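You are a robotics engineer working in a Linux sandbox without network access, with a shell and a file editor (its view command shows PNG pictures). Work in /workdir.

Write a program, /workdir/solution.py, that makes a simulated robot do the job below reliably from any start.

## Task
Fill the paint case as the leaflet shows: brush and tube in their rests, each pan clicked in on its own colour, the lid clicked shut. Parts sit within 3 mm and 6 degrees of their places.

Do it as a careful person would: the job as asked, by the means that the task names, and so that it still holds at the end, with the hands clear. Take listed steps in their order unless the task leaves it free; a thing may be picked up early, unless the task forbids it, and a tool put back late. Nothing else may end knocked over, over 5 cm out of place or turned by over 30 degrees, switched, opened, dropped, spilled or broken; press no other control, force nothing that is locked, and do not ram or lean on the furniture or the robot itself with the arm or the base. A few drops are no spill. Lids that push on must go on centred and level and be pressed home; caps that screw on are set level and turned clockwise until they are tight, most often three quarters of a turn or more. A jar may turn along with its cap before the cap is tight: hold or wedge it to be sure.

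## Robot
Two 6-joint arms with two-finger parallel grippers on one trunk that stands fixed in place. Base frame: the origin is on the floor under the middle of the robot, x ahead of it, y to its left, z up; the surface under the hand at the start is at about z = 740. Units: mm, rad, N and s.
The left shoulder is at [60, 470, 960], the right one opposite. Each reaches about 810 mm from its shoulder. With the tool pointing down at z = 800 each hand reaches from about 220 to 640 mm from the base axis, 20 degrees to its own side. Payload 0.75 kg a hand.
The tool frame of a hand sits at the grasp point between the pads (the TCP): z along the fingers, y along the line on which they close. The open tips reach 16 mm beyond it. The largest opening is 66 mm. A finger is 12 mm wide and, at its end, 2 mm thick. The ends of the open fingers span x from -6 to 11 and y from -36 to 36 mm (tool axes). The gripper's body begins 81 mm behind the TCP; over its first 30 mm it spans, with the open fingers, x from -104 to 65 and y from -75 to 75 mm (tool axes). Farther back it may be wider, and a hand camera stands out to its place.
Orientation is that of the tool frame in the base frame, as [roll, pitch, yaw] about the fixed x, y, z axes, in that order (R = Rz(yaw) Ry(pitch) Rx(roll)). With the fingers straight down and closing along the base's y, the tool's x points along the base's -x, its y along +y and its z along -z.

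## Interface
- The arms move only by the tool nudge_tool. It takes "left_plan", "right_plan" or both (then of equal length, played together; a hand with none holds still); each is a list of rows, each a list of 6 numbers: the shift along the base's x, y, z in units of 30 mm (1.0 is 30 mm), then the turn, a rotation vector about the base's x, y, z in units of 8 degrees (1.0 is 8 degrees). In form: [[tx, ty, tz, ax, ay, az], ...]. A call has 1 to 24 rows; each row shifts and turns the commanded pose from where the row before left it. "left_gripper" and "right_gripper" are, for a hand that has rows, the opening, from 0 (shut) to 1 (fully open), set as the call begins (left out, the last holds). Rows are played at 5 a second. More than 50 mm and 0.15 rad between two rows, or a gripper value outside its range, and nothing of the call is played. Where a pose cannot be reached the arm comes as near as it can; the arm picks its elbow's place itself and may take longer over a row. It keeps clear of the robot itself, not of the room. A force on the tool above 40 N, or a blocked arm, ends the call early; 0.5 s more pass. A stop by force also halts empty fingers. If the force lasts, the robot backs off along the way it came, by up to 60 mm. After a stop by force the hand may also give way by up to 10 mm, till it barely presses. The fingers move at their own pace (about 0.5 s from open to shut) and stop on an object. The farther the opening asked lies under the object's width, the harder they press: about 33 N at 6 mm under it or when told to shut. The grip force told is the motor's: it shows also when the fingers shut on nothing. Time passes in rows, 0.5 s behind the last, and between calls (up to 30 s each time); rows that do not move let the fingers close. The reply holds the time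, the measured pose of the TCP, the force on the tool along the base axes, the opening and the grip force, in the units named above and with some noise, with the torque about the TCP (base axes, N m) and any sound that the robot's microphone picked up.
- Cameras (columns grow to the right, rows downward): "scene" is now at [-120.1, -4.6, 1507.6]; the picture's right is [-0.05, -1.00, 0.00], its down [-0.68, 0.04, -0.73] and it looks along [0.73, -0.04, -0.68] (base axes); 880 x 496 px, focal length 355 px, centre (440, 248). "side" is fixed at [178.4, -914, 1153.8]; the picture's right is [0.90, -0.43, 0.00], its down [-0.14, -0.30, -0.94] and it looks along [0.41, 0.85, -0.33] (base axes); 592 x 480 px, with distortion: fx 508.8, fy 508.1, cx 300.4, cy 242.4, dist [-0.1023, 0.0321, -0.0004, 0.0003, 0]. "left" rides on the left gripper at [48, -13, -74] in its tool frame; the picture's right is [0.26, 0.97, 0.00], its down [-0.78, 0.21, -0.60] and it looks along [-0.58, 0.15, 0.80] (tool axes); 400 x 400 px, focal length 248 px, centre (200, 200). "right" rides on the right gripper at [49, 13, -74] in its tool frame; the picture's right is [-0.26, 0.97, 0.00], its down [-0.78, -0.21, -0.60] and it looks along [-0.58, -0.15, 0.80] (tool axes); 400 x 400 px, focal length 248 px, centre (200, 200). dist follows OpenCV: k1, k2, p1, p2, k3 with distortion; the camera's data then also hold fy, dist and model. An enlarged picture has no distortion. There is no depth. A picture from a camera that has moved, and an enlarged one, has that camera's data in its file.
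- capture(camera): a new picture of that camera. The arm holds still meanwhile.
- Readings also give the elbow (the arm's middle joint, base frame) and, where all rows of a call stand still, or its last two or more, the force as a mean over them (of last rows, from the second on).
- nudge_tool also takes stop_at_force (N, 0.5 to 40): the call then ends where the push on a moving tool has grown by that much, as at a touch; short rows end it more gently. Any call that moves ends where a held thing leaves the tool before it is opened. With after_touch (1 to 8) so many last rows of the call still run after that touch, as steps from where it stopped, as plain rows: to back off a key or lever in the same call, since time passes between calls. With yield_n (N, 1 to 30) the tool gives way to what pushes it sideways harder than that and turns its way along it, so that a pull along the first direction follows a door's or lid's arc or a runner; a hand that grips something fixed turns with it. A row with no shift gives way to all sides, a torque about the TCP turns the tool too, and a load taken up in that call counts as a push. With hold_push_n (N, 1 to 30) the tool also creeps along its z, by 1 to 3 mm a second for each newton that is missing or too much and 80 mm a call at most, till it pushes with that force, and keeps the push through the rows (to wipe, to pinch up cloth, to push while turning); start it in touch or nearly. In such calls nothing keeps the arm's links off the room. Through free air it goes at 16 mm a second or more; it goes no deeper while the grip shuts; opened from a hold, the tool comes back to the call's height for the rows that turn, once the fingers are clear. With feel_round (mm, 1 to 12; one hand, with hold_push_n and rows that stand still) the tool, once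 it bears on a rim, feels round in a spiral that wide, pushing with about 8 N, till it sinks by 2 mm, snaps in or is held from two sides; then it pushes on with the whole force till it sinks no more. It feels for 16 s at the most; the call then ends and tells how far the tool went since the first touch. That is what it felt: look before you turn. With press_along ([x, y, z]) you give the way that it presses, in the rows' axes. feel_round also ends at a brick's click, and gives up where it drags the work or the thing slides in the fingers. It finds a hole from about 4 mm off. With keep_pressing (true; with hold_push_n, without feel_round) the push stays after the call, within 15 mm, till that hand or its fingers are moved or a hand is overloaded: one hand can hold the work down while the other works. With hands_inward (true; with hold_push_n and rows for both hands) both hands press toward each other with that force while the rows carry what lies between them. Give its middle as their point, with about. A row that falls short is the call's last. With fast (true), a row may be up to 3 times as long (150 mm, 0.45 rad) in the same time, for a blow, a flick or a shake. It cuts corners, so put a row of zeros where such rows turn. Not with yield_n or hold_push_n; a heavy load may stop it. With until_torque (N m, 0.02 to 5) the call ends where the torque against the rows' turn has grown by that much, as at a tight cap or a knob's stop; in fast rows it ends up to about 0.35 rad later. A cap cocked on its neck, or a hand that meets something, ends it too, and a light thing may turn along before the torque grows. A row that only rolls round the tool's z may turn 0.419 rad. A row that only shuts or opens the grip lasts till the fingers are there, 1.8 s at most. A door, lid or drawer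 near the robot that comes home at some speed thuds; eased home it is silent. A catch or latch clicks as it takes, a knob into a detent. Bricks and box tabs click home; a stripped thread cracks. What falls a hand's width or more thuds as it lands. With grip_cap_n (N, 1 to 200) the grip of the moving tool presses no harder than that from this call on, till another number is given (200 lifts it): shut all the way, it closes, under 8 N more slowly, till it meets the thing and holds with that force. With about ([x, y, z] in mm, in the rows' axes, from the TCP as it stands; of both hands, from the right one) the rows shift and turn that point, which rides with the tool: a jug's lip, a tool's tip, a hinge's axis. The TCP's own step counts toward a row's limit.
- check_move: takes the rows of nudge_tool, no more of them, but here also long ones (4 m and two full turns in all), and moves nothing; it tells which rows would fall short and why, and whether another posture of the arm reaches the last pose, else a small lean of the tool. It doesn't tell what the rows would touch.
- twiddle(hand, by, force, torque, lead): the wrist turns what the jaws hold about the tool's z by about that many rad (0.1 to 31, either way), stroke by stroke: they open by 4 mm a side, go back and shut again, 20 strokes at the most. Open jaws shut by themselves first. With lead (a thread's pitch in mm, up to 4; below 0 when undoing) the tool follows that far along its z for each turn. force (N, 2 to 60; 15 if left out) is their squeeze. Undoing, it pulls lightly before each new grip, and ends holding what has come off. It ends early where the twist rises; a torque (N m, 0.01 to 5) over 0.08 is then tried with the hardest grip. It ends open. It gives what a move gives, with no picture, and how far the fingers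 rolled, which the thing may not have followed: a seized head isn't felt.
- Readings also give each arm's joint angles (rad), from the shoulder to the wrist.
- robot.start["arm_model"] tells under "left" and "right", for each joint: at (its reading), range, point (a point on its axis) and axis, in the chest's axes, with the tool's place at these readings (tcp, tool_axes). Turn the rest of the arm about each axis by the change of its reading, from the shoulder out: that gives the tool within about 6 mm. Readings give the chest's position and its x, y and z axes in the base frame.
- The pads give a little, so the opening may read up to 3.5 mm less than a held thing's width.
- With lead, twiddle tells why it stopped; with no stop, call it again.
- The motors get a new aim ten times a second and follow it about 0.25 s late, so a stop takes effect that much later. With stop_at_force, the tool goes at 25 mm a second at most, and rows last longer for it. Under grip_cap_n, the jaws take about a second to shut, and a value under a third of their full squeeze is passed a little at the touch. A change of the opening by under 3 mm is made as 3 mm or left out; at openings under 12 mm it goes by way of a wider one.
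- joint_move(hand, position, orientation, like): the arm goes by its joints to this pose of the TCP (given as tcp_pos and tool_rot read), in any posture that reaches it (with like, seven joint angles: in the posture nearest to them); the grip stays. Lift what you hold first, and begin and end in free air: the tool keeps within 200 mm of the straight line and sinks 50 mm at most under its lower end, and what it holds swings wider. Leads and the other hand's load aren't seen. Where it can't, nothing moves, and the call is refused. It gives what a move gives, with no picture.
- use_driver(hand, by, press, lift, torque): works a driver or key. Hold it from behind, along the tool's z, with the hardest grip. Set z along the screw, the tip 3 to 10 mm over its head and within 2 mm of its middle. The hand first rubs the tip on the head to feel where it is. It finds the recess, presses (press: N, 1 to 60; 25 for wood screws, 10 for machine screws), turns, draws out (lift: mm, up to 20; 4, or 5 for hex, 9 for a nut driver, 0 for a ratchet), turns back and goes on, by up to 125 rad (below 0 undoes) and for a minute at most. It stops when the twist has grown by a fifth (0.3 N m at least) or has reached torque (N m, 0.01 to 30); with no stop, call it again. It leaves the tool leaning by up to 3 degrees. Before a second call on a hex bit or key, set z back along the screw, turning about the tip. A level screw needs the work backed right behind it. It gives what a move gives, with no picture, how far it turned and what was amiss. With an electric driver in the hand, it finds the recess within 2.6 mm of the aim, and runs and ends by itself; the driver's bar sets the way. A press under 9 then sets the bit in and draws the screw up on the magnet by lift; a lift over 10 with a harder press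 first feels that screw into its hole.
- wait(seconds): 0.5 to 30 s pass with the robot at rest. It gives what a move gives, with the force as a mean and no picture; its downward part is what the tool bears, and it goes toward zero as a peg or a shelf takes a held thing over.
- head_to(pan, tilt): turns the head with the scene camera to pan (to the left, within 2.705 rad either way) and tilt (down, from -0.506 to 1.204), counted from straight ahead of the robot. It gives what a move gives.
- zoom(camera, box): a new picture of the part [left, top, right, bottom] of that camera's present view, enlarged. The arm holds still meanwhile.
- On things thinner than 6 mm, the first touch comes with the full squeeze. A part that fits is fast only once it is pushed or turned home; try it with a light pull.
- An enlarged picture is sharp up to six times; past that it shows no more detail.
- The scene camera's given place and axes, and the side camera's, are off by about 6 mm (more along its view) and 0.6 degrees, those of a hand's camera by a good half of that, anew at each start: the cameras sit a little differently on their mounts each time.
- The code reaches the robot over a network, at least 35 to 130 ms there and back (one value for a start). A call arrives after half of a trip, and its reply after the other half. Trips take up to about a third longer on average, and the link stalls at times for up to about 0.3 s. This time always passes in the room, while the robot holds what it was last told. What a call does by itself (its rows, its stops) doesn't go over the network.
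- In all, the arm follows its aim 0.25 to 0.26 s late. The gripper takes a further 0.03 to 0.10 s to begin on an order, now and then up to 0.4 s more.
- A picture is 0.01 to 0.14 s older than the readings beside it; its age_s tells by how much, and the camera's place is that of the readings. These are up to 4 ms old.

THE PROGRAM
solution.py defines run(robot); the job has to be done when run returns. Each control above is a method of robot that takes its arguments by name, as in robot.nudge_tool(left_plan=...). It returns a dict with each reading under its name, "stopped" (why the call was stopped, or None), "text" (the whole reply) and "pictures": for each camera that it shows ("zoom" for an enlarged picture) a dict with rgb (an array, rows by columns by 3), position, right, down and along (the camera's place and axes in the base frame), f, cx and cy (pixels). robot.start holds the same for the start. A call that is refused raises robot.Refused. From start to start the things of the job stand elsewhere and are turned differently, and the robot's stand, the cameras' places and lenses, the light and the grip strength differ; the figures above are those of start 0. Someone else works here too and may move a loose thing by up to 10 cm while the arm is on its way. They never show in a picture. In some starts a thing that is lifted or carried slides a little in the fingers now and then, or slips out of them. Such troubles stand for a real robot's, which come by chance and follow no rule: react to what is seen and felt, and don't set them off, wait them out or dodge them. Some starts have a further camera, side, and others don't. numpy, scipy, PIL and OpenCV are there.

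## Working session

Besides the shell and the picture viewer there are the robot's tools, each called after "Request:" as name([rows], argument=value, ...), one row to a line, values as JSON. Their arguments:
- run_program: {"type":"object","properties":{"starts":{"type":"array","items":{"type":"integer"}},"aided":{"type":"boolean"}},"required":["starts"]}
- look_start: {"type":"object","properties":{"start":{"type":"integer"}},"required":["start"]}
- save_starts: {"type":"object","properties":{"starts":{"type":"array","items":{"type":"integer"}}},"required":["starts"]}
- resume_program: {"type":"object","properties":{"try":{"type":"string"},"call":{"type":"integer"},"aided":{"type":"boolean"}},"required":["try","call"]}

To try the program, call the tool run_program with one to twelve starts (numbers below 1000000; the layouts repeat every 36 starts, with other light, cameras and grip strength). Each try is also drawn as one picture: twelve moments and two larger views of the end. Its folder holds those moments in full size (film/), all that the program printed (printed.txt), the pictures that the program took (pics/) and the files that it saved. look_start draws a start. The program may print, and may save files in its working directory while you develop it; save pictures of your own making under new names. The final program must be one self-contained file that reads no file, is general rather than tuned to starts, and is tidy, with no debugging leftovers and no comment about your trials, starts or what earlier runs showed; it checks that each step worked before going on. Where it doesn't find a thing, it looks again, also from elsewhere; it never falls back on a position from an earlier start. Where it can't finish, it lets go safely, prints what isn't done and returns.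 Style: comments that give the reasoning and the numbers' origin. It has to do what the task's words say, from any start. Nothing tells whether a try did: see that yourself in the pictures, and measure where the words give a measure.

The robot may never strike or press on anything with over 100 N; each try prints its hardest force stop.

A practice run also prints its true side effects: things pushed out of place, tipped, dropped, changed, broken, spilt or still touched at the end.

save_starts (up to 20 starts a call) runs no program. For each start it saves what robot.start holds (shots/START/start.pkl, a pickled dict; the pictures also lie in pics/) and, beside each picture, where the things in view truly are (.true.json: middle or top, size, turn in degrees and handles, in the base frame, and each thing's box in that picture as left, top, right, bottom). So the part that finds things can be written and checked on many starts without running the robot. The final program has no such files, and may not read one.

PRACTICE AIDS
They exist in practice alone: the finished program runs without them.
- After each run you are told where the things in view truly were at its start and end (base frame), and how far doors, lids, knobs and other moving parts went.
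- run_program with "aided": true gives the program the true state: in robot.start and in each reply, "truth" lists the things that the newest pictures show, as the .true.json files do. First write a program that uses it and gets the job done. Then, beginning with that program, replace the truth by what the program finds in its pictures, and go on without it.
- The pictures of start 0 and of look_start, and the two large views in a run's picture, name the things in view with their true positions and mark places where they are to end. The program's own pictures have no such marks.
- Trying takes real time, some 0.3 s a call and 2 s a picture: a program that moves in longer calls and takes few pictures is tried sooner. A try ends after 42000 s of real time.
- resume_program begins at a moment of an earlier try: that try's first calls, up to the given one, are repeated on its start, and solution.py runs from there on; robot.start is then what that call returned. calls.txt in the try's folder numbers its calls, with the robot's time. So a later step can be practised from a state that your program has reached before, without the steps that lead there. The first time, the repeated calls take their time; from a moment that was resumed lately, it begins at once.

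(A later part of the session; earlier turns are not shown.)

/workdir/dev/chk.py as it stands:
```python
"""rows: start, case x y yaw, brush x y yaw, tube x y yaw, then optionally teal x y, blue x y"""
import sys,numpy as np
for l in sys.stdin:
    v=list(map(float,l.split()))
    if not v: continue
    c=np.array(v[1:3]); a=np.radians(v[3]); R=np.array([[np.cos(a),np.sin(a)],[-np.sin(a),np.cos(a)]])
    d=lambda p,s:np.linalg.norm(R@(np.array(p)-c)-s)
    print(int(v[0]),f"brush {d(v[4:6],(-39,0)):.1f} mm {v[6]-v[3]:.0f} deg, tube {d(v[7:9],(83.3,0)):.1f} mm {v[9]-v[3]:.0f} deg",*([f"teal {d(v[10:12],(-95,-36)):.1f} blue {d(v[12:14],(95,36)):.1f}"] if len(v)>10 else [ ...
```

View /tmp/s033.png

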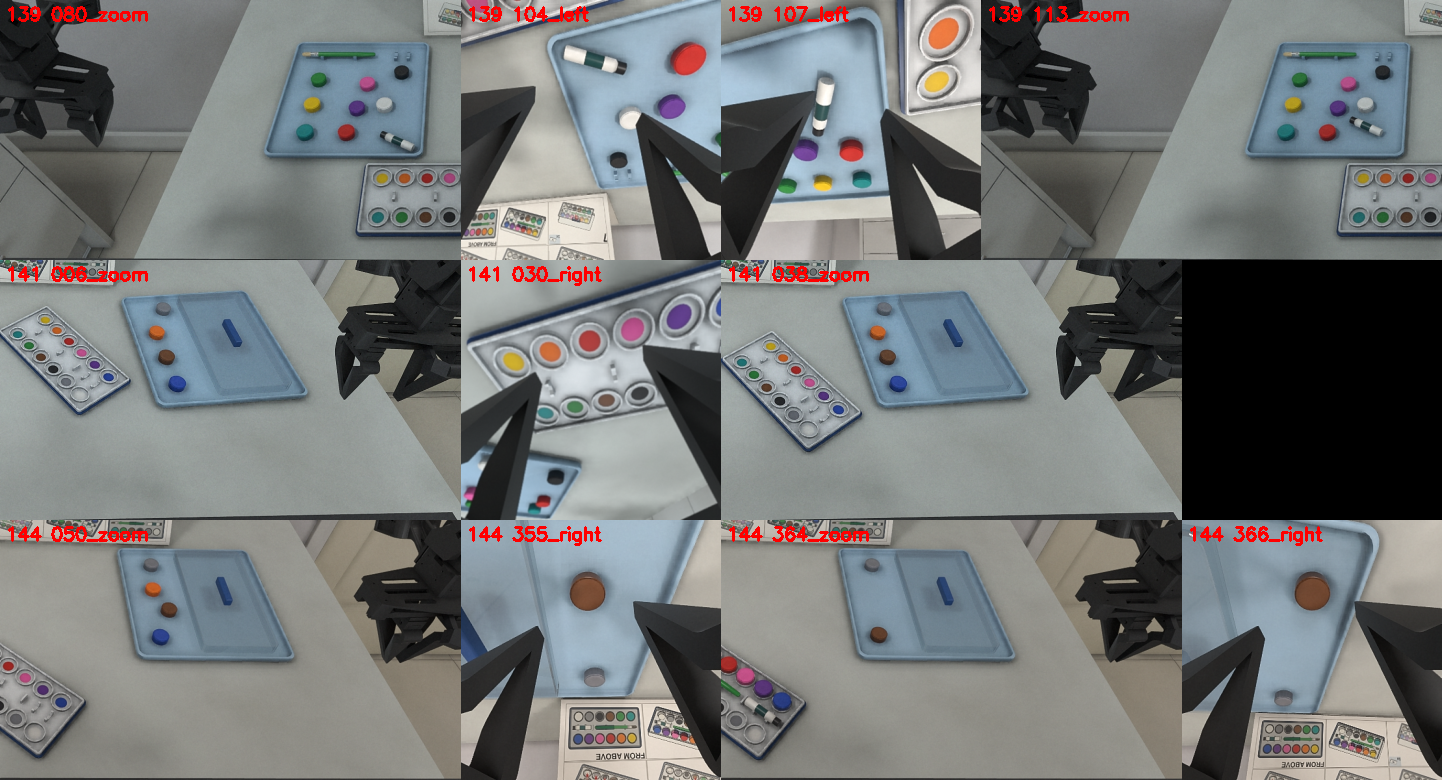

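Request:
run_program(starts=[145,146,147,148,149,150,151,152,153,154])

```text
start 145: the program ran to its end; ended at 924 s after 499 calls; force stops 0; side effects: none; picture: runs/034_start145/film.png
truly, at the start (base frame, mm): paint case middle [529.0, 85.0, 747.0], turned -14.0 degrees; short brush middle [700.0, 396.0, 754.0], turned -90.0 degrees; paint tube middle [640.0, 373.0, 751.0], turned -174.0 degrees; teal paint pan middle [500.0, 425.0, 751.0], turned 90.0 degrees; red paint pan middle [511.0, 298.0, 751.0], turned 57.0 degrees; black paint pan middle [565.0, 356.0, 751.0], turned 172.0 degrees; yellow paint pan middle [565.0, 425.0, 751.0], turned 90.0 degrees; purple paint pan middle [574.0, 300.0, 751.0], turned 95.0 degrees; white paint pan middle [623.0, 266.0, 751.0], turned 114.0 degrees; green paint pan middle [630.0, 425.0, 751.0], turned 90.0 degrees; pink paint pan middle [562.0, 244.0, 751.0], turned -68.0 degrees; blue paint pan middle [509.0, -175.0, 751.0], turned -145.0 degrees; brown paint pan middle [585.0, -182.0, 751.0], turned 14.0 degrees; orange paint pan middle [629.0, -142.0, 751.0], turned 93.0 degrees; grey paint pan middle [695.0, -139.0, 751.0], turned 93.0 degrees; case lid middle [604.0, -281.0, 762.0], turned 3.0 degrees
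truly, at the end (base frame, mm): paint case middle [354.0, 2.0, 747.0], turned 76.0 degrees; short brush middle [345.0, -35.0, 755.0], turned 76.0 degrees; paint tube middle [374.0, 82.0, 755.0], turned 76.0 degrees; teal paint pan middle [366.0, -99.0, 753.0], turned 13.0 degrees; red paint pan middle [314.0, -8.0, 753.0], turned 14.0 degrees; black paint pan middle [393.0, 12.0, 753.0], turned 132.0 degrees; yellow paint pan middle [296.0, -82.0, 753.0], turned 19.0 degrees; purple paint pan middle [332.0, 66.0, 753.0], turned 59.0 degrees; white paint pan middle [411.0, 86.0, 753.0], turned 64.0 degrees; green paint pan middle [375.0, -62.0, 753.0], turned 43.0 degrees; pink paint pan middle [323.0, 29.0, 753.0], turned -101.0 degrees; blue paint pan middle [342.0, 103.0, 753.0], turned -113.0 degrees; brown paint pan middle [384.0, -25.0, 753.0], turned 40.0 degrees; orange paint pan middle [305.0, -45.0, 753.0], turned 134.0 degrees; grey paint pan middle [402.0, 49.0, 753.0], turned 141.0 degrees; case lid middle [354.0, 2.0, 765.0], turned 76.0 degrees
Setback: the tube is not where it was.
The case is filled and shut.

start 146: the program ran to its end; ended at 1045 s after 593 calls; force stops 0; side effects: none; picture: runs/034_start146/film.png
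truly, at the start (base frame, mm): paint case middle [491.0, -130.0, 747.0], turned 36.0 degrees; short brush middle [631.0, 207.0, 754.0], turned -92.0 degrees; paint tube middle [573.0, 84.0, 751.0], turned -67.0 degrees; teal paint pan middle [433.0, 244.0, 751.0], turned 88.0 degrees; red paint pan middle [485.0, 194.0, 751.0], turned 116.0 degrees; black paint pan middle [426.0, 94.0, 751.0], turned 88.0 degrees; yellow paint pan middle [498.0, 242.0, 751.0], turned 88.0 degrees; purple paint pan middle [482.0, 143.0, 751.0], turned -87.0 degrees; white paint pan middle [491.0, 92.0, 751.0], turned 88.0 degrees; green paint pan middle [563.0, 239.0, 751.0], turned 88.0 degrees; pink paint pan middle [586.0, 176.0, 751.0], turned -27.0 degrees; blue paint pan middle [440.0, -358.0, 751.0], turned 95.0 degrees; brown paint pan middle [497.0, -375.0, 751.0], turned -87.0 degrees; orange paint pan middle [571.0, -346.0, 751.0], turned 95.0 degrees; grey paint pan middle [644.0, -326.0, 751.0], turned -140.0 degrees; case lid middle [550.0, -486.0, 762.0], turned 5.0 degrees
truly, at the end (base frame, mm): paint case middle [387.0, -63.0, 747.0], turned -4.0 degrees; short brush middle [349.0, -60.0, 755.0], turned -4.0 degrees; paint tube middle [470.0, -69.0, 755.0], turned -4.0 degrees; teal paint pan middle [290.0, -92.0, 753.0], turned 120.0 degrees; red paint pan middle [371.0, -26.0, 753.0], turned 88.0 degrees; black paint pan middle [404.0, -101.0, 753.0], turned 84.0 degrees; yellow paint pan middle [295.0, -20.0, 753.0], turned 50.0 degrees; purple paint pan middle [447.0, -31.0, 753.0], turned -98.0 degrees; white paint pan middle [479.0, -106.0, 753.0], turned 54.0 degrees; green paint pan middle [328.0, -95.0, 753.0], turned 48.0 degrees; pink paint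 pan middle [409.0, -29.0, 753.0], turned -41.0 degrees; blue paint pan middle [485.0, -34.0, 753.0], turned 109.0 degrees; brown paint pan middle [366.0, -98.0, 753.0], turned -70.0 degrees; orange paint pan middle [333.0, -23.0, 753.0], turned 124.0 degrees; grey paint pan middle [442.0, -103.0, 753.0], turned -115.0 degrees; case lid middle [387.0, -63.0, 765.0], turned -4.0 degrees
Setback: the left arm stopped: stopped in row 3 (left hand): the held thing left the tool; the commanded pose is now the measured one.
The case is filled and shut.

start 147: the program ran to its end; ended at 916 s after 509 calls; force stops 0; side effects: none; picture: runs/034_start147/film.png
truly, at the start (base frame, mm): paint case middle [476.0, -97.0, 747.0], turned 157.0 degrees; short brush middle [628.0, 238.0, 754.0], turned -99.0 degrees; paint tube middle [556.0, 201.0, 751.0], turned -180.0 degrees; teal paint pan middle [435.0, 298.0, 751.0], turned 81.0 degrees; red paint pan middle [424.0, 237.0, 751.0], turned -108.0 degrees; black paint pan middle [410.0, 181.0, 751.0], turned 122.0 degrees; yellow paint pan middle [499.0, 288.0, 751.0], turned 81.0 degrees; purple paint pan middle [488.0, 214.0, 751.0], turned 81.0 degrees; white paint pan middle [476.0, 140.0, 751.0], turned 81.0 degrees; green paint pan middle [564.0, 278.0, 751.0], turned 81.0 degrees; pink paint pan middle [551.0, 104.0, 751.0], turned 76.0 degrees; blue paint pan middle [459.0, -333.0, 751.0], turned 91.0 degrees; brown paint pan middle [540.0, -366.0, 751.0], turned 80.0 degrees; orange paint pan middle [558.0, -318.0, 751.0], turned -76.0 degrees; grey paint pan middle [645.0, -363.0, 751.0], turned -86.0 degrees; case lid middle [559.0, -469.0, 762.0], turned 1.0 degrees
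truly, at the end (base frame, mm): paint case middle [386.0, -2.0, 747.0], turned 166.0 degrees; short brush middle [422.0, -10.0, 755.0], turned 166.0 degrees; paint tube middle [305.0, 18.0, 755.0], turned 166.0 degrees; teal paint pan middle [486.0, 11.0, 753.0], turned 58.0 degrees; red paint pan middle [396.0, -41.0, 753.0], turned -132.0 degrees; black paint pan middle [376.0, 38.0, 753.0], turned 96.0 degrees; yellow paint pan middle [469.0, -59.0, 753.0], turned 27.0 degrees; purple paint pan middle [322.0, -23.0, 753.0], turned 54.0 degrees; white paint pan middle [302.0, 56.0, 753.0], turned 89.0 degrees; green paint pan middle [449.0, 20.0, 753.0], turned 49.0 degrees; pink paint pan middle [359.0, -32.0, 753.0], turned 62.0 degrees; blue paint pan middle [285.0, -14.0, 753.0], turned 149.0 degrees; brown paint pan middle [412.0, 29.0, 753.0], turned 102.0 degrees; orange paint pan middle [433.0, -50.0, 753.0], turned -48.0 degrees; grey paint pan middle [339.0, 47.0, 753.0], turned -42.0 degrees; case lid middle [386.0, -2.0, 765.0], turned -14.0 degrees
The case is filled and shut.

start 148: the program ran to its end; ended at 925 s after 496 calls; force stops 0; side effects: none; picture: runs/034_start148/film.png
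truly, at the start (base frame, mm): paint case middle [473.0, -44.0, 747.0], turned -179.0 degrees; short brush middle [643.0, 299.0, 754.0], turned -89.0 degrees; paint tube middle [516.0, 127.0, 751.0], turned 0.0 degrees; teal paint pan middle [443.0, 324.0, 751.0], turned 91.0 degrees; red paint pan middle [445.0, 249.0, 751.0], turned 91.0 degrees; black paint pan middle [446.0, 174.0, 751.0], turned 91.0 degrees; yellow paint pan middle [508.0, 325.0, 751.0], turned 91.0 degrees; purple paint pan middle [510.0, 250.0, 751.0], turned 91.0 degrees; white paint pan middle [532.0, 191.0, 751.0], turned 126.0 degrees; green paint pan middle [573.0, 327.0, 751.0], turned 91.0 degrees; pink paint pan middle [585.0, 188.0, 751.0], turned -75.0 degrees; blue paint pan middle [446.0, -266.0, 751.0], turned 89.0 degrees; brown paint pan middle [512.0, -267.0, 751.0], turned 89.0 degrees; orange paint pan middle [566.0, -288.0, 751.0], turned -18.0 degrees; grey paint pan middle [644.0, -271.0, 751.0], turned 89.0 degrees; case lid middle [541.0, -405.0, 762.0], turned -1.0 degrees
truly, at the end (base frame, mm): paint case middle [389.0, 4.0, 747.0], turned -170.0 degrees; short brush middle [428.0, 11.0, 755.0], turned -170.0 degrees; paint tube middle [307.0, -10.0, 755.0], turned -170.0 degrees; teal paint pan middle [476.0, 56.0, 753.0], turned 85.0 degrees; red paint pan middle [414.0, -28.0, 753.0], turned 76.0 degrees; black paint pan middle [364.0, 36.0, 753.0], turned 94.0 degrees; yellow paint pan middle [488.0, -15.0, 753.0], turned 60.0 degrees; purple paint pan middle [339.0, -41.0, 753.0], turned 84.0 degrees; white paint pan middle [289.0, 23.0, 753.0], turned 132.0 degrees; green paint pan middle [439.0, 49.0, 753.0], turned 49.0 degrees; pink paint pan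 middle [376.0, -35.0, 753.0], turned -79.0 degrees; blue paint pan middle [301.0, -48.0, 753.0], turned 134.0 degrees; brown paint pan middle [401.0, 43.0, 753.0], turned 127.0 degrees; orange paint pan middle [451.0, -21.0, 753.0], turned 13.0 degrees; grey paint pan middle [326.0, 30.0, 753.0], turned 129.0 degrees; case lid middle [389.0, 4.0, 765.0], turned 10.0 degrees
The case is filled and shut.

start 149: the program ran to its end; ended at 907 s after 528 calls; force stops 0; side effects: none; picture: runs/034_start149/film.png
truly, at the start (base frame, mm): paint case middle [511.0, -14.0, 747.0], turned -84.0 degrees; short brush middle [650.0, 346.0, 754.0], turned -90.0 degrees; paint tube middle [650.0, 215.0, 754.0], turned -90.0 degrees; teal paint pan middle [450.0, 375.0, 751.0], turned 90.0 degrees; red paint pan middle [490.0, 271.0, 751.0], turned 19.0 degrees; black paint pan middle [450.0, 225.0, 751.0], turned 90.0 degrees; yellow paint pan middle [515.0, 375.0, 751.0], turned 90.0 degrees; purple paint pan middle [549.0, 322.0, 751.0], turned 15.0 degrees; white paint pan middle [552.0, 263.0, 751.0], turned -88.0 degrees; green paint pan middle [580.0, 375.0, 751.0], turned 90.0 degrees; pink paint pan middle [566.0, 210.0, 751.0], turned -167.0 degrees; blue paint pan middle [446.0, -228.0, 751.0], turned 90.0 degrees; brown paint pan middle [512.0, -228.0, 751.0], turned 90.0 degrees; orange paint pan middle [578.0, -228.0, 751.0], turned 90.0 degrees; grey paint pan middle [635.0, -261.0, 751.0], turned 83.0 degrees; case lid middle [545.0, -365.0, 762.0], turned 0.0 degrees
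truly, at the end (base frame, mm): paint case middle [390.0, 9.0, 747.0], turned -163.0 degrees; short brush middle [426.0, 20.0, 755.0], turned -163.0 degrees; paint tube middle [310.0, -15.0, 755.0], turned -163.0 degrees; teal paint pan middle [471.0, 71.0, 753.0], turned 83.0 degrees; red paint pan middle [419.0, -20.0, 753.0], turned -8.0 degrees; black paint pan middle [361.0, 38.0, 753.0], turned 88.0 degrees; yellow paint pan middle [491.0, 2.0, 753.0], turned 49.0 degrees; purple paint pan middle [346.0, -42.0, 753.0], turned 5.0 degrees; white paint pan middle [289.0, 16.0, 753.0], turned -89.0 degrees; green paint pan middle [434.0, 60.0, 753.0], turned 44.0 degrees; pink paint pan middle [382.0, -31.0, 753.0], turned -161.0 degrees; blue paint pan middle [309.0, -53.0, 753.0], turned 133.0 degrees; brown paint pan middle [398.0, 49.0, 753.0], turned 119.0 degrees; orange paint pan middle [455.0, -9.0, 753.0], turned 118.0 degrees; grey paint pan middle [325.0, 27.0, 753.0], turned 126.0 degrees; case lid middle [390.0, 9.0, 765.0], turned 17.0 degrees
The case is filled and shut.

start 150: the program ran to its end; ended at 875 s after 490 calls; force stops 0; side effects: none; picture: runs/034_start150/film.png
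truly, at the start (base frame, mm): paint case middle [568.0, -115.0, 747.0], turned -83.0 degrees; short brush middle [639.0, 251.0, 754.0], turned -91.0 degrees; paint tube middle [637.0, 120.0, 754.0], turned -91.0 degrees; teal paint pan middle [439.0, 282.0, 751.0], turned 89.0 degrees; red paint pan middle [598.0, 191.0, 751.0], turned -103.0 degrees; black paint pan middle [422.0, 149.0, 751.0], turned 123.0 degrees; yellow paint pan middle [504.0, 282.0, 751.0], turned 89.0 degrees; purple paint pan middle [455.0, 205.0, 751.0], turned 0.0 degrees; white paint pan middle [502.0, 132.0, 751.0], turned 89.0 degrees; green paint pan middle [569.0, 281.0, 751.0], turned 89.0 degrees; pink paint pan middle [589.0, 123.0, 751.0], turned 7.0 degrees; blue paint pan middle [446.0, -328.0, 751.0], turned 90.0 degrees; brown paint pan middle [498.0, -355.0, 751.0], turned -151.0 degrees; orange paint pan middle [578.0, -328.0, 751.0], turned 90.0 degrees; grey paint pan middle [644.0, -328.0, 751.0], turned 90.0 degrees; case lid middle [545.0, -465.0, 762.0], turned 0.0 degrees
truly, at the end (base frame, mm): paint case middle [373.0, -25.0, 747.0], turned 6.0 degrees; short brush middle [332.0, -29.0, 755.0], turned 6.0 degrees; paint tube middle [455.0, -16.0, 755.0], turned 6.0 degrees; teal paint pan middle [282.0, -71.0, 753.0], turned 92.0 degrees; red paint pan middle [350.0, 9.0, 753.0], turned -134.0 degrees; black paint pan middle [396.0, -59.0, 753.0], turned 122.0 degrees; yellow paint pan middle [275.0, 0.0, 753.0], turned 94.0 degrees; purple paint pan middle [426.0, 17.0, 753.0], turned -10.0 degrees; white paint pan middle [471.0, -51.0, 753.0], turned 89.0 degrees; green paint pan middle [320.0, -67.0, 753.0], turned 41.0 degrees; pink paint pan middle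 [388.0, 13.0, 753.0], turned 6.0 degrees; blue paint pan middle [464.0, 21.0, 753.0], turned 95.0 degrees; brown paint pan middle [358.0, -63.0, 753.0], turned -134.0 degrees; orange paint pan middle [313.0, 5.0, 753.0], turned 124.0 degrees; grey paint pan middle [434.0, -55.0, 753.0], turned 126.0 degrees; case lid middle [373.0, -25.0, 765.0], turned 6.0 degrees
The case is filled and shut.

start 151: the program ran to its end; ended at 818 s after 462 calls; force stops 0; side effects: none; picture: runs/034_start151/film.png
truly, at the start (base frame, mm): paint case middle [475.0, 61.0, 747.0], turned -173.0 degrees; short brush middle [638.0, 401.0, 754.0], turned -87.0 degrees; paint tube middle [454.0, 255.0, 751.0], turned 46.0 degrees; teal paint pan middle [437.0, 421.0, 751.0], turned 93.0 degrees; red paint pan middle [471.0, 377.0, 751.0], turned -75.0 degrees; black paint pan middle [570.0, 272.0, 751.0], turned 25.0 degrees; yellow paint pan middle [502.0, 424.0, 751.0], turned 93.0 degrees; purple paint pan middle [523.0, 359.0, 751.0], turned -155.0 degrees; white paint pan middle [516.0, 299.0, 751.0], turned -165.0 degrees; green paint pan middle [567.0, 427.0, 751.0], turned 93.0 degrees; pink paint pan middle [600.0, 341.0, 751.0], turned 93.0 degrees; blue paint pan middle [447.0, -155.0, 751.0], turned 84.0 degrees; brown paint pan middle [513.0, -162.0, 751.0], turned 84.0 degrees; orange paint pan middle [567.0, -198.0, 751.0], turned -171.0 degrees; grey paint pan middle [644.0, -175.0, 751.0], turned 84.0 degrees; case lid middle [532.0, -301.0, 762.0], turned -6.0 degrees
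truly, at the end (base frame, mm): paint case middle [393.0, 11.0, 747.0], turned -143.0 degrees; short brush middle [424.0, 34.0, 755.0], turned -143.0 degrees; paint tube middle [327.0, -38.0, 755.0], turned -143.0 degrees; teal paint pan middle [448.0, 96.0, 753.0], turned 88.0 degrees; red paint pan middle [430.0, -7.0, 753.0], turned -119.0 degrees; black paint pan middle [356.0, 28.0, 753.0], turned 34.0 degrees; yellow paint pan middle [491.0, 38.0, 753.0], turned 58.0 degrees; purple paint pan middle [369.0, -52.0, 753.0], turned 110.0 degrees; white paint pan middle [295.0, -17.0, 753.0], turned -152.0 degrees; green paint pan middle [417.0, 74.0, 753.0], turned 56.0 degrees; pink paint pan middle [399.0, -29.0, 753.0], turned 0.0 degrees; blue paint pan middle [338.0, -75.0, 753.0], turned 125.0 degrees; brown paint pan middle [387.0, 51.0, 753.0], turned 110.0 degrees; orange paint pan middle [460.0, 16.0, 753.0], turned -153.0 degrees; grey paint pan middle [326.0, 6.0, 753.0], turned 117.0 degrees; case lid middle [393.0, 11.0, 765.0], turned 37.0 degrees
The case is filled and shut.

start 152: the program ran to its end; ended at 876 s after 500 calls; force stops 0; side effects: none; picture: runs/034_start152/film.png
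truly, at the start (base frame, mm): paint case middle [545.0, 34.0, 747.0], turned -24.0 degrees; short brush middle [640.0, 391.0, 754.0], turned -96.0 degrees; paint tube middle [604.0, 228.0, 751.0], turned -8.0 degrees; teal paint pan middle [444.0, 442.0, 751.0], turned 84.0 degrees; red paint pan middle [552.0, 275.0, 751.0], turned -150.0 degrees; black paint pan middle [427.0, 293.0, 751.0], turned 84.0 degrees; yellow paint pan middle [509.0, 435.0, 751.0], turned 84.0 degrees; purple paint pan middle [440.0, 350.0, 751.0], turned 44.0 degrees; white paint pan middle [492.0, 286.0, 751.0], turned 84.0 degrees; green paint pan middle [574.0, 428.0, 751.0], turned 84.0 degrees; pink paint pan middle [565.0, 353.0, 751.0], turned 84.0 degrees; blue paint pan middle [449.0, -163.0, 751.0], turned 87.0 degrees; brown paint pan middle [521.0, -154.0, 751.0], turned -4.0 degrees; orange paint pan middle [581.0, -169.0, 751.0], turned 87.0 degrees; grey paint pan middle [646.0, -172.0, 751.0], turned 87.0 degrees; case lid middle [542.0, -305.0, 762.0], turned -3.0 degrees
truly, at the end (base frame, mm): paint case middle [366.0, 9.0, 747.0], turned 64.0 degrees; short brush middle [350.0, -25.0, 755.0], turned 64.0 degrees; paint tube middle [403.0, 84.0, 755.0], turned 64.0 degrees; teal paint pan middle [357.0, -92.0, 753.0], turned 30.0 degrees; red paint pan middle [326.0, 8.0, 753.0], turned 163.0 degrees; black paint pan middle [407.0, 10.0, 753.0], turned 42.0 degrees; yellow paint pan middle [292.0, -61.0, 753.0], turned 17.0 degrees; purple paint pan middle [359.0, 76.0, 753.0], turned 1.0 degrees; white paint pan middle [440.0, 79.0, 753.0], turned 29.0 degrees; green paint pan middle [374.0, -58.0, 753.0], turned 28.0 degrees; pink paint pan middle [342.0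, 42.0, 753.0], turned 23.0 degrees; blue paint pan middle [375.0, 110.0, 753.0], turned 138.0 degrees; brown paint pan middle [390.0, -24.0, 753.0], turned 9.0 degrees; orange paint pan middle [309.0, -27.0, 753.0], turned 111.0 degrees; grey paint pan middle [424.0, 45.0, 753.0], turned 111.0 degrees; case lid middle [366.0, 9.0, 765.0], turned 64.0 degrees
The case is filled and shut.

start 153: the program ran to its end; ended at 860 s after 492 calls; force stops 0; side effects: none; picture: runs/034_start153/film.png
truly, at the start (base frame, mm): paint case middle [545.0, -63.0, 747.0], turned -45.0 degrees; short brush middle [630.0, 297.0, 754.0], turned -88.0 degrees; paint tube middle [468.0, 126.0, 751.0], turned 8.0 degrees; teal paint pan middle [429.0, 320.0, 751.0], turned 92.0 degrees; red paint pan middle [432.0, 245.0, 751.0], turned 92.0 degrees; black paint pan middle [434.0, 170.0, 751.0], turned 92.0 degrees; yellow paint pan middle [494.0, 322.0, 751.0], turned 92.0 degrees; purple paint pan middle [485.0, 218.0, 751.0], turned -160.0 degrees; white paint pan middle [548.0, 250.0, 751.0], turned -29.0 degrees; green paint pan middle [559.0, 324.0, 751.0], turned 92.0 degrees; pink paint pan middle [549.0, 172.0, 751.0], turned -35.0 degrees; blue paint pan middle [441.0, -281.0, 751.0], turned 88.0 degrees; brown paint pan middle [490.0, -282.0, 751.0], turned 125.0 degrees; orange paint pan middle [558.0, -289.0, 751.0], turned -124.0 degrees; grey paint pan middle [648.0, -315.0, 751.0], turned 118.0 degrees; case lid middle [536.0, -421.0, 762.0], turned -2.0 degrees
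truly, at the end (base frame, mm): paint case middle [380.0, -1.0, 747.0], turned 8.0 degrees; short brush middle [341.0, -6.0, 755.0], turned 7.0 degrees; paint tube middle [462.0, 10.0, 755.0], turned 7.0 degrees; teal paint pan middle [291.0, -49.0, 753.0], turned 94.0 degrees; red paint pan middle [357.0, 32.0, 753.0], turned 69.0 degrees; black paint pan middle [404.0, -34.0, 753.0], turned 88.0 degrees; yellow paint pan middle [281.0, 22.0, 753.0], turned 23.0 degrees; purple paint pan middle [432.0, 42.0, 753.0], turned -170.0 degrees; white paint pan middle [479.0, -24.0, 753.0], turned -35.0 degrees; green paint pan middle [329.0, -44.0, 753.0], turned 69.0 degrees; pink paint pan middle [394.0, 37.0, 753.0], turned -37.0 degrees; blue paint pan middle [470.0, 47.0, 753.0], turned 144.0 degrees; brown paint pan middle [366.0, -39.0, 753.0], turned 137.0 degrees; orange paint pan middle [319.0, 27.0, 753.0], turned -95.0 degrees; grey paint pan middle [442.0, -29.0, 753.0], turned 150.0 degrees; case lid middle [380.0, -1.0, 765.0], turned 8.0 degrees
The case is filled and shut.

start 154: the program ran to its end; ended at 902 s after 518 calls; force stops 0; side effects: none; picture: runs/034_start154/film.png
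truly, at the start (base frame, mm): paint case middle [548.0, -31.0, 747.0], turned -165.0 degrees; short brush middle [650.0, 346.0, 754.0], turned -90.0 degrees; paint tube middle [650.0, 215.0, 754.0], turned -90.0 degrees; teal paint pan middle [450.0, 375.0, 751.0], turned 90.0 degrees; red paint pan middle [456.0, 317.0, 751.0], turned -53.0 degrees; black paint pan middle [450.0, 225.0, 751.0], turned 90.0 degrees; yellow paint pan middle [515.0, 375.0, 751.0], turned 90.0 degrees; purple paint pan middle [519.0, 316.0, 751.0], turned 1.0 degrees; white paint pan middle [609.0, 325.0, 751.0], turned 130.0 degrees; green paint pan middle [580.0, 375.0, 751.0], turned 90.0 degrees; pink paint pan middle [579.0, 241.0, 751.0], turned -111.0 degrees; blue paint pan middle [446.0, -228.0, 751.0], turned 90.0 degrees; brown paint pan middle [501.0, -224.0, 751.0], turned 0.0 degrees; orange paint pan middle [578.0, -228.0, 751.0], turned 90.0 degrees; grey paint pan middle [644.0, -228.0, 751.0], turned 90.0 degrees; case lid middle [545.0, -365.0, 762.0], turned 0.0 degrees
truly, at the end (base frame, mm): paint case middle [392.0, -1.0, 747.0], turned -146.0 degrees; short brush middle [425.0, 20.0, 755.0], turned -146.0 degrees; paint tube middle [324.0, -47.0, 755.0], turned -146.0 degrees; teal paint pan middle [452.0, 81.0, 753.0], turned 90.0 degrees; red paint pan middle [428.0, -21.0, 753.0], turned -92.0 degrees; black paint pan middle [357.0, 18.0, 753.0], turned 115.0 degrees; yellow paint pan middle [492.0, 21.0, 753.0], turned 61.0 degrees; purple paint pan middle [365.0, -63.0, 753.0], turned -75.0 degrees; white paint pan middle [293.0, -24.0, 753.0], turned 39.0 degrees; green paint pan middle [420.0, 60.0, 753.0], turned 75.0 degrees; pink paint pan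 middle [397.0, -42.0, 753.0], turned 175.0 degrees; blue paint pan middle [333.0, -84.0, 753.0], turned 126.0 degrees; brown paint pan middle [388.0, 39.0, 753.0], turned 21.0 degrees; orange paint pan middle [460.0, 0.0, 753.0], turned 113.0 degrees; grey paint pan middle [325.0, -3.0, 753.0], turned 129.0 degrees; case lid middle [392.0, -1.0, 765.0], turned 34.0 degrees
Setback: the pink is not where it was.
The case is filled and shut.
```

```bash
cd /workdir && python dev/chk.py <<'E'
145 354 2 76 345 -35 76 374 82 76 366 -99 342 103
146 387 -63 -4 349 -60 -4 470 -69 -4 290 -92 485 -34
147 386 -2 166 422 -10 166 305 18 166 486 11 285 -14
148 389 4 -170 428 11 -170 307 -10 -170 476 56 301 -48
149 390 9 -163 426 20 -163 310 -15 -163 471 71 309 -53
150 373 -25 6 332 -29 6 455 -16 6 282 -71 464 21
151 393 11 -143 424 34 -143 327 -38 -143 448 96 338 -75
152 366 9 64 350 -25 64 403 84 64 357 -92 375 110
153 380 -1 8 341 -6 7 462 10 7 291 -49 470 47
154 392 -1 -146 425 20 -146 324 -47 -146 452 81 333 -84
E
for s in 145 146 154; do echo $s; ls runs/034_start$s/pics/*.png | xargs -n1 basename | sed 's/.png//' | tr '\n' ' '; echo; done; cat runs/03[1-4]_start*/printed.txt | sort | uniq -c; grep -l Setback runs/03[1-4]_start*/printed.txt | wc -l; for f in runs/03[1-4]_start*/solution.py; do cmp $f solution.py; done
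```

```text
145 brush 0.9 mm 0 deg, tube 0.8 mm 0 deg teal 0.1 blue 0.1
146 brush 0.9 mm 0 deg, tube 0.2 mm 0 deg teal 0.4 blue 0.8
147 brush 2.3 mm 0 deg, tube 0.2 mm 0 deg teal 1.4 blue 0.1
148 brush 0.6 mm 0 deg, tube 0.5 mm 0 deg teal 0.3 blue 0.7
149 brush 1.4 mm 0 deg, tube 0.5 mm 0 deg teal 0.7 blue 0.7
150 brush 2.2 mm 0 deg, tube 0.9 mm 0 deg teal 0.4 blue 0.4
151 brush 0.5 mm 0 deg, tube 1.2 mm 0 deg teal 1.2 blue 0.8
152 brush 1.5 mm 0 deg, tube 0.5 mm 0 deg teal 0.3 blue 0.3
153 brush 0.6 mm -1 deg, tube 0.8 mm -1 deg teal 0.9 blue 1.3
154 brush 1.0 mm 0 deg, tube 1.2 mm 0 deg teal 1.7 blue 0.4
145
000_left 000_right 000_scene 000_side 005_scene 006_zoom 007_zoom 008_left 009_right 012_left 014_left 017_left 023_right 025_right 029_right 036_left 048_left 052_zoom 053_zoom 056_left 058_left 061_left 066_right 068_right 071_right 076_left 080_left 086_zoom 087_zoom 090_left 093_left 102_left 112_left 114_left 118_left 132_left 151_left 153_left 160_left 168_left 180_left 190_left 199_left 216_right 229_right 237_right 246_right 255_right 263_right 275_left 283_left 295_left 306_left 314_left 328_left 339_left 345_left 358_left 367_left 375_left 387_right 400_right 408_right 420_right 428_right 439_right 450_left 460_left 468_left 476_left 486_left 495_left 504_left 507_left 511_right 513_right 520_right 537_right 
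146
000_left 000_right 000_scene 000_side 004_scene 005_zoom 006_zoom 007_left 008_right 012_left 014_left 018_left 023_right 026_right 029_right 031_right 041_right 045_zoom 046_zoom 049_left 051_left 054_left 059_right 061_right 064_right 070_left 074_left 087_left 105_zoom 106_zoom 110_right 124_right 127_zoom 128_zoom 132_left 134_left 137_left 141_right 144_right 146_right 148_right 151_right 155_left 157_left 160_left 162_left 166_right 169_right 171_right 174_right 184_right 194_right 198_left 202_left 216_left 227_left 229_left 236_left 249_left 260_left 268_left 281_left 294_right 301_right 310_right 320_right 327_right 341_right 353_left 359_left 372_left 380_left 385_left 393_left 402_left 409_left 422_left 430_left 441_left 454_left 465_right 471_right 480_right 490_right 498_right 507_right 517_right 523_right 535_right 543_right 552_right 554_right 561_right 571_right 583_left 590_left 603_left 614_right 616_right 619_right 621_right 629_right 
154
000_left 000_right 000_scene 000_side 004_scene 005_zoom 006_zoom 007_left 008_right 012_left 014_left 017_left 022_right 024_right 027_right 029_right 045_right 049_zoom 050_zoom 053_left 055_left 058_left 063_right 065_right 068_right 073_left 077_left 087_left 102_left 105_left 109_left 116_left 130_left 132_left 139_left 153_left 162_left 169_left 181_left 194_right 199_right 208_right 216_right 221_right 231_right 243_left 251_left 260_left 270_left 279_left 285_zoom 286_zoom 288_left 297_left 310_left 320_left 327_left 336_left 347_left 358_left 366_left 382_right 393_right 406_right 417_right 424_right 434_right 446_left 456_left 464_left 472_left 479_left 491_left 503_right 506_right 508_right 510_right 516_right 530_right 532_right 534_right 541_right 554_right 
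      1 Setback: something is in the fingers' way.
      4 Setback: the case is not where it was.
      1 Setback: the fingers missed the brown.
      1 Setback: the fingers missed the green.
      1 Setback: the hands' views of the case do not agree.
      1 Setback: the left arm stopped: stopped in row 3 (left hand): the held thing left the tool; the commanded pose is now the measured one.
      1 Setback: the pink is not where it was.
      1 Setback: the right arm stopped: stopped in row 1 (right hand): the held thing left the tool; the commanded pose is now the measured one.
      2 Setback: the tube is not where it was.
      1 Setback: the yellow is not where it was.
     36 The case is filled and shut.
13
```

View /workdir/runs/034_start146/film.png

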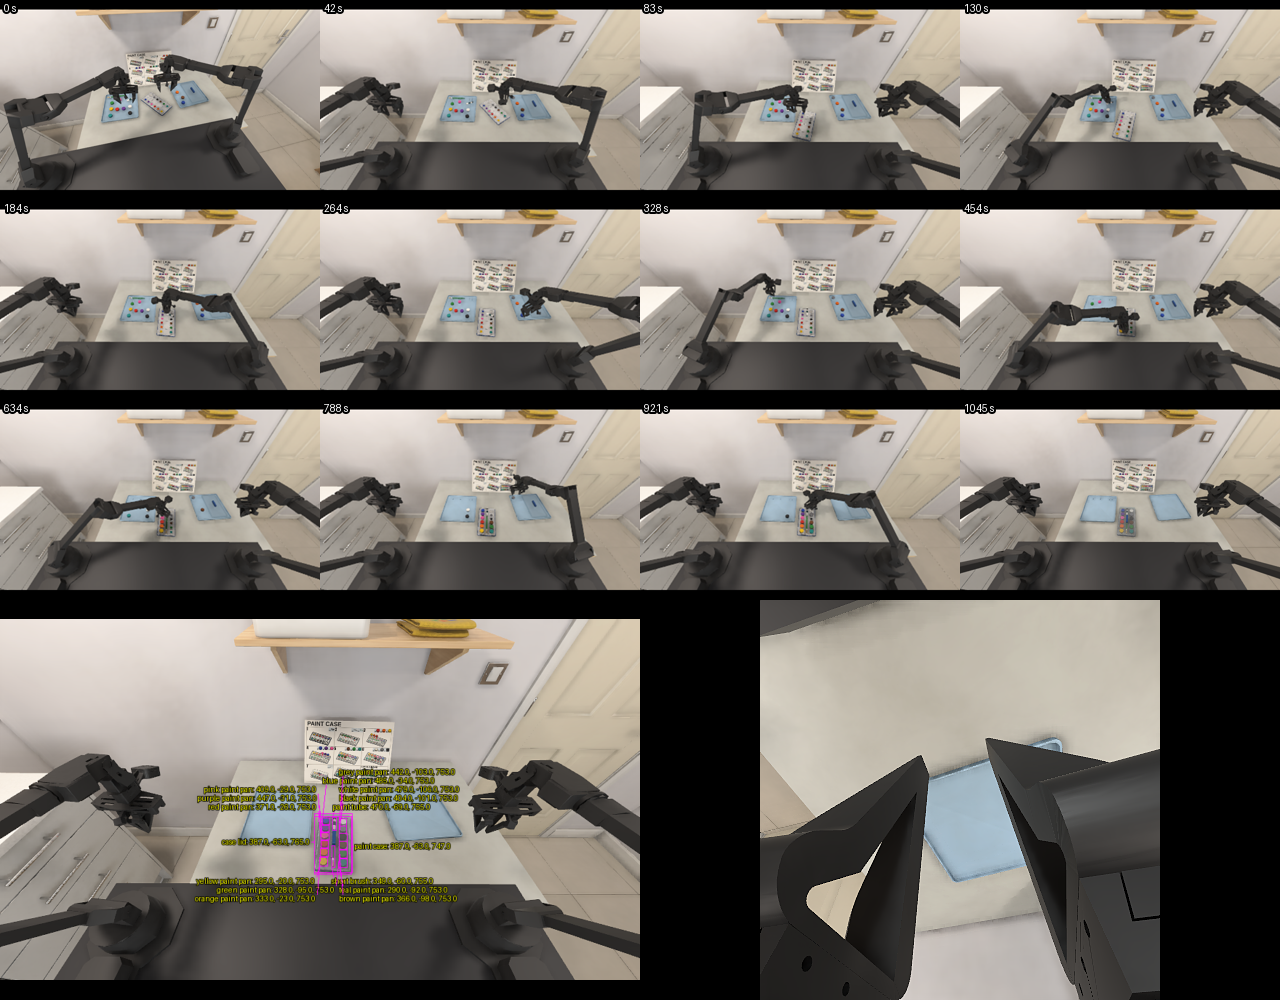

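```bash
cd /workdir && python - <<'E'
import cv2,numpy as np,glob,os
def ld(s,n,h=240):
    im=cv2.imread(glob.glob(f'runs/03?_start{s}/pics/{n}.png')[0]); k=h/im.shape[0]; im=cv2.resize(im,None,fx=k,fy=k,interpolation=cv2.INTER_AREA); cv2.putText(im,f'{s} {n}',(5,20),0,0.6,(0,0,255),2); return im
rows=[np.hstack([ld(146,n) for n in ('074_left','087_left','105_zoom','106_zoom')]),
np.hstack([ld(145,n) for n in ('052_zoom','086_zoom')]+[ld(124,n) for n in ('343_left','351_left')]),
np.hstack([ld(154,n) for n in ('049_zoom','279_left','285_zoom')]+[ld(124,'361_left')])]
w=max(r.shape[1] for r in rows)
cv2.imwrite('/tmp/s034.png',np.vstack([np.pad(r,((0,0),(0,w-r.shape[1]),(0,0))) for r in rows]))
for s in (119,125,128): print(s,sorted(os.path.basename(p)[:-4] for p in glob.glob(f'runs/031_start{s}/pics/*zoom.png')))
E
```

```text
119 ['005_zoom', '006_zoom', '035_zoom', '036_zoom', '055_zoom', '056_zoom']
125 ['006_zoom', '007_zoom', '037_zoom', '038_zoom', '055_zoom', '056_zoom']
128 ['005_zoom', '006_zoom', '036_zoom', '037_zoom', '069_zoom', '070_zoom']
```

View /tmp/s034.png

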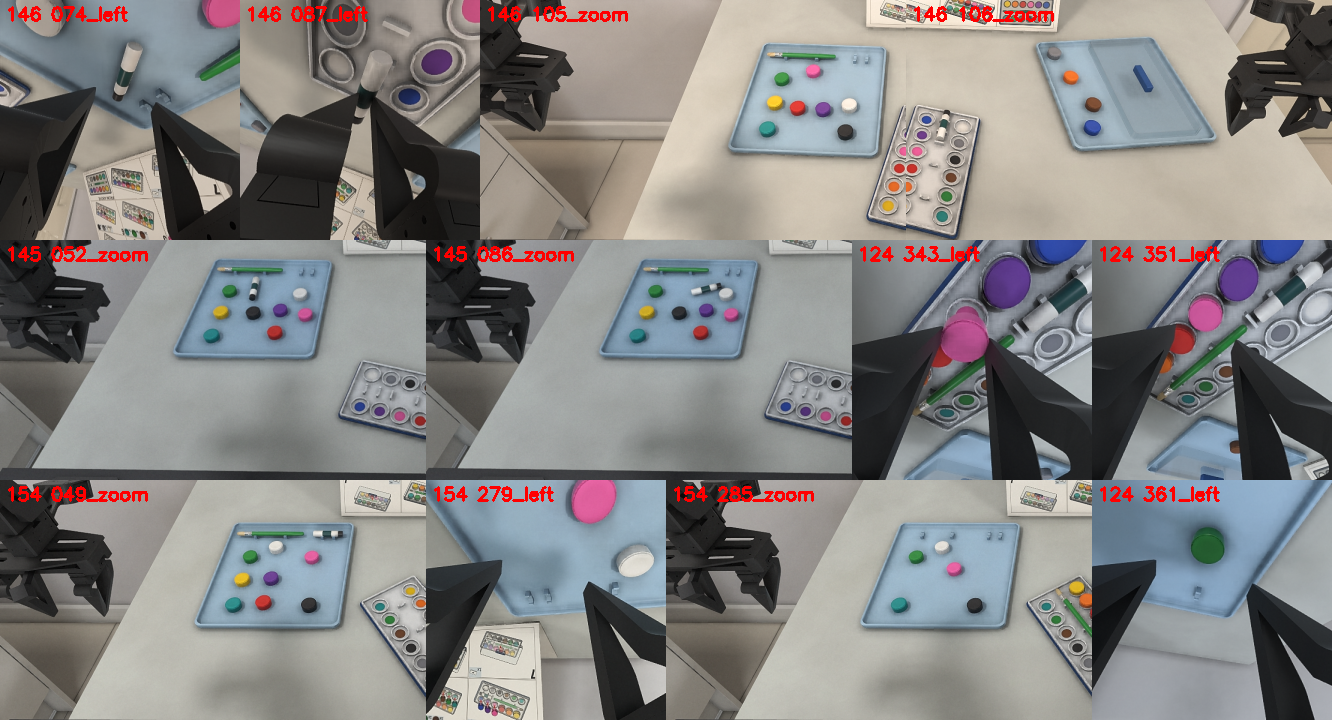

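```bash
cd /workdir && python - <<'E'
import cv2,numpy as np,glob
def ld(s,n,h=190):
    im=cv2.imread(glob.glob(f'runs/03?_start{s}/pics/{n}_zoom.png')[0]); k=h/im.shape[0]; im=cv2.resize(im,None,fx=k,fy=k,interpolation=cv2.INTER_AREA); cv2.putText(im,f'{s} {n}',(5,20),0,0.6,(0,0,255),2); return im
rows=[np.hstack([ld(s,n) for n in ns]) for s,ns in ((119,('005','006','035','036')),(125,('006','007','037','038')),(128,('005','006','036','037')))]
w=max(r.shape[1] for r in rows)
cv2.imwrite('/tmp/s031.png',np.vstack([np.pad(r,((0,0),(0,w-r.shape[1]),(0,0))) for r in rows]))
E
cmp solution.py dev/core.py && python -c "import ast;ast.parse(open('/workdir/solution.py').read());print('ok')"
```

```text
ok
```

View /tmp/s031.png

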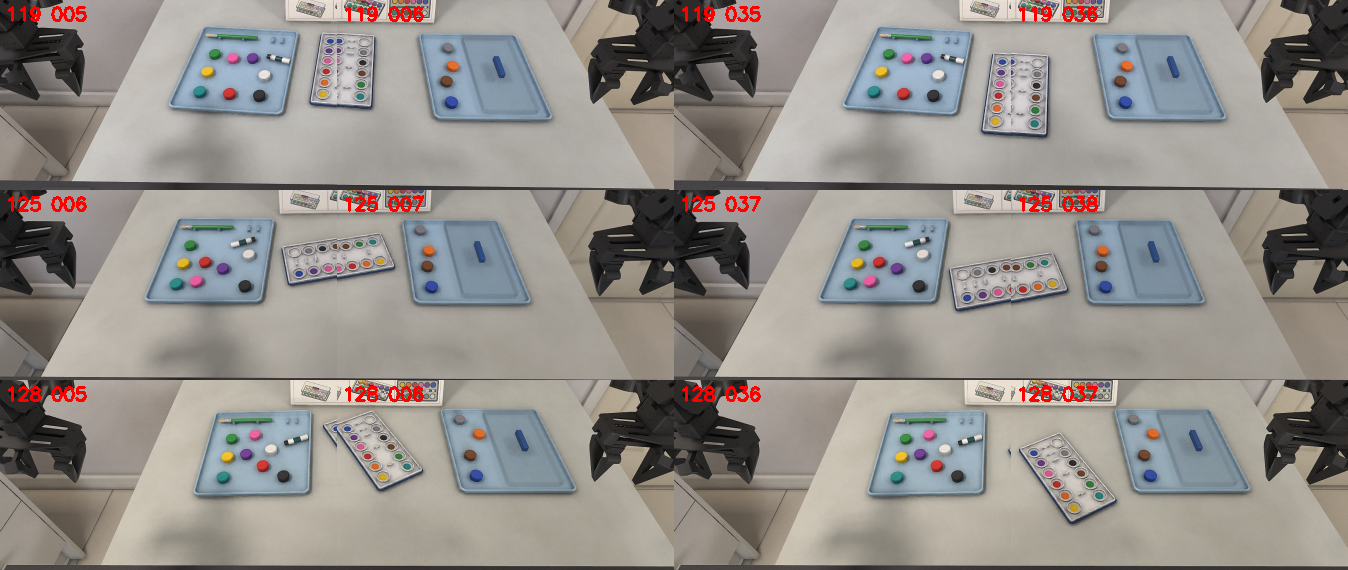

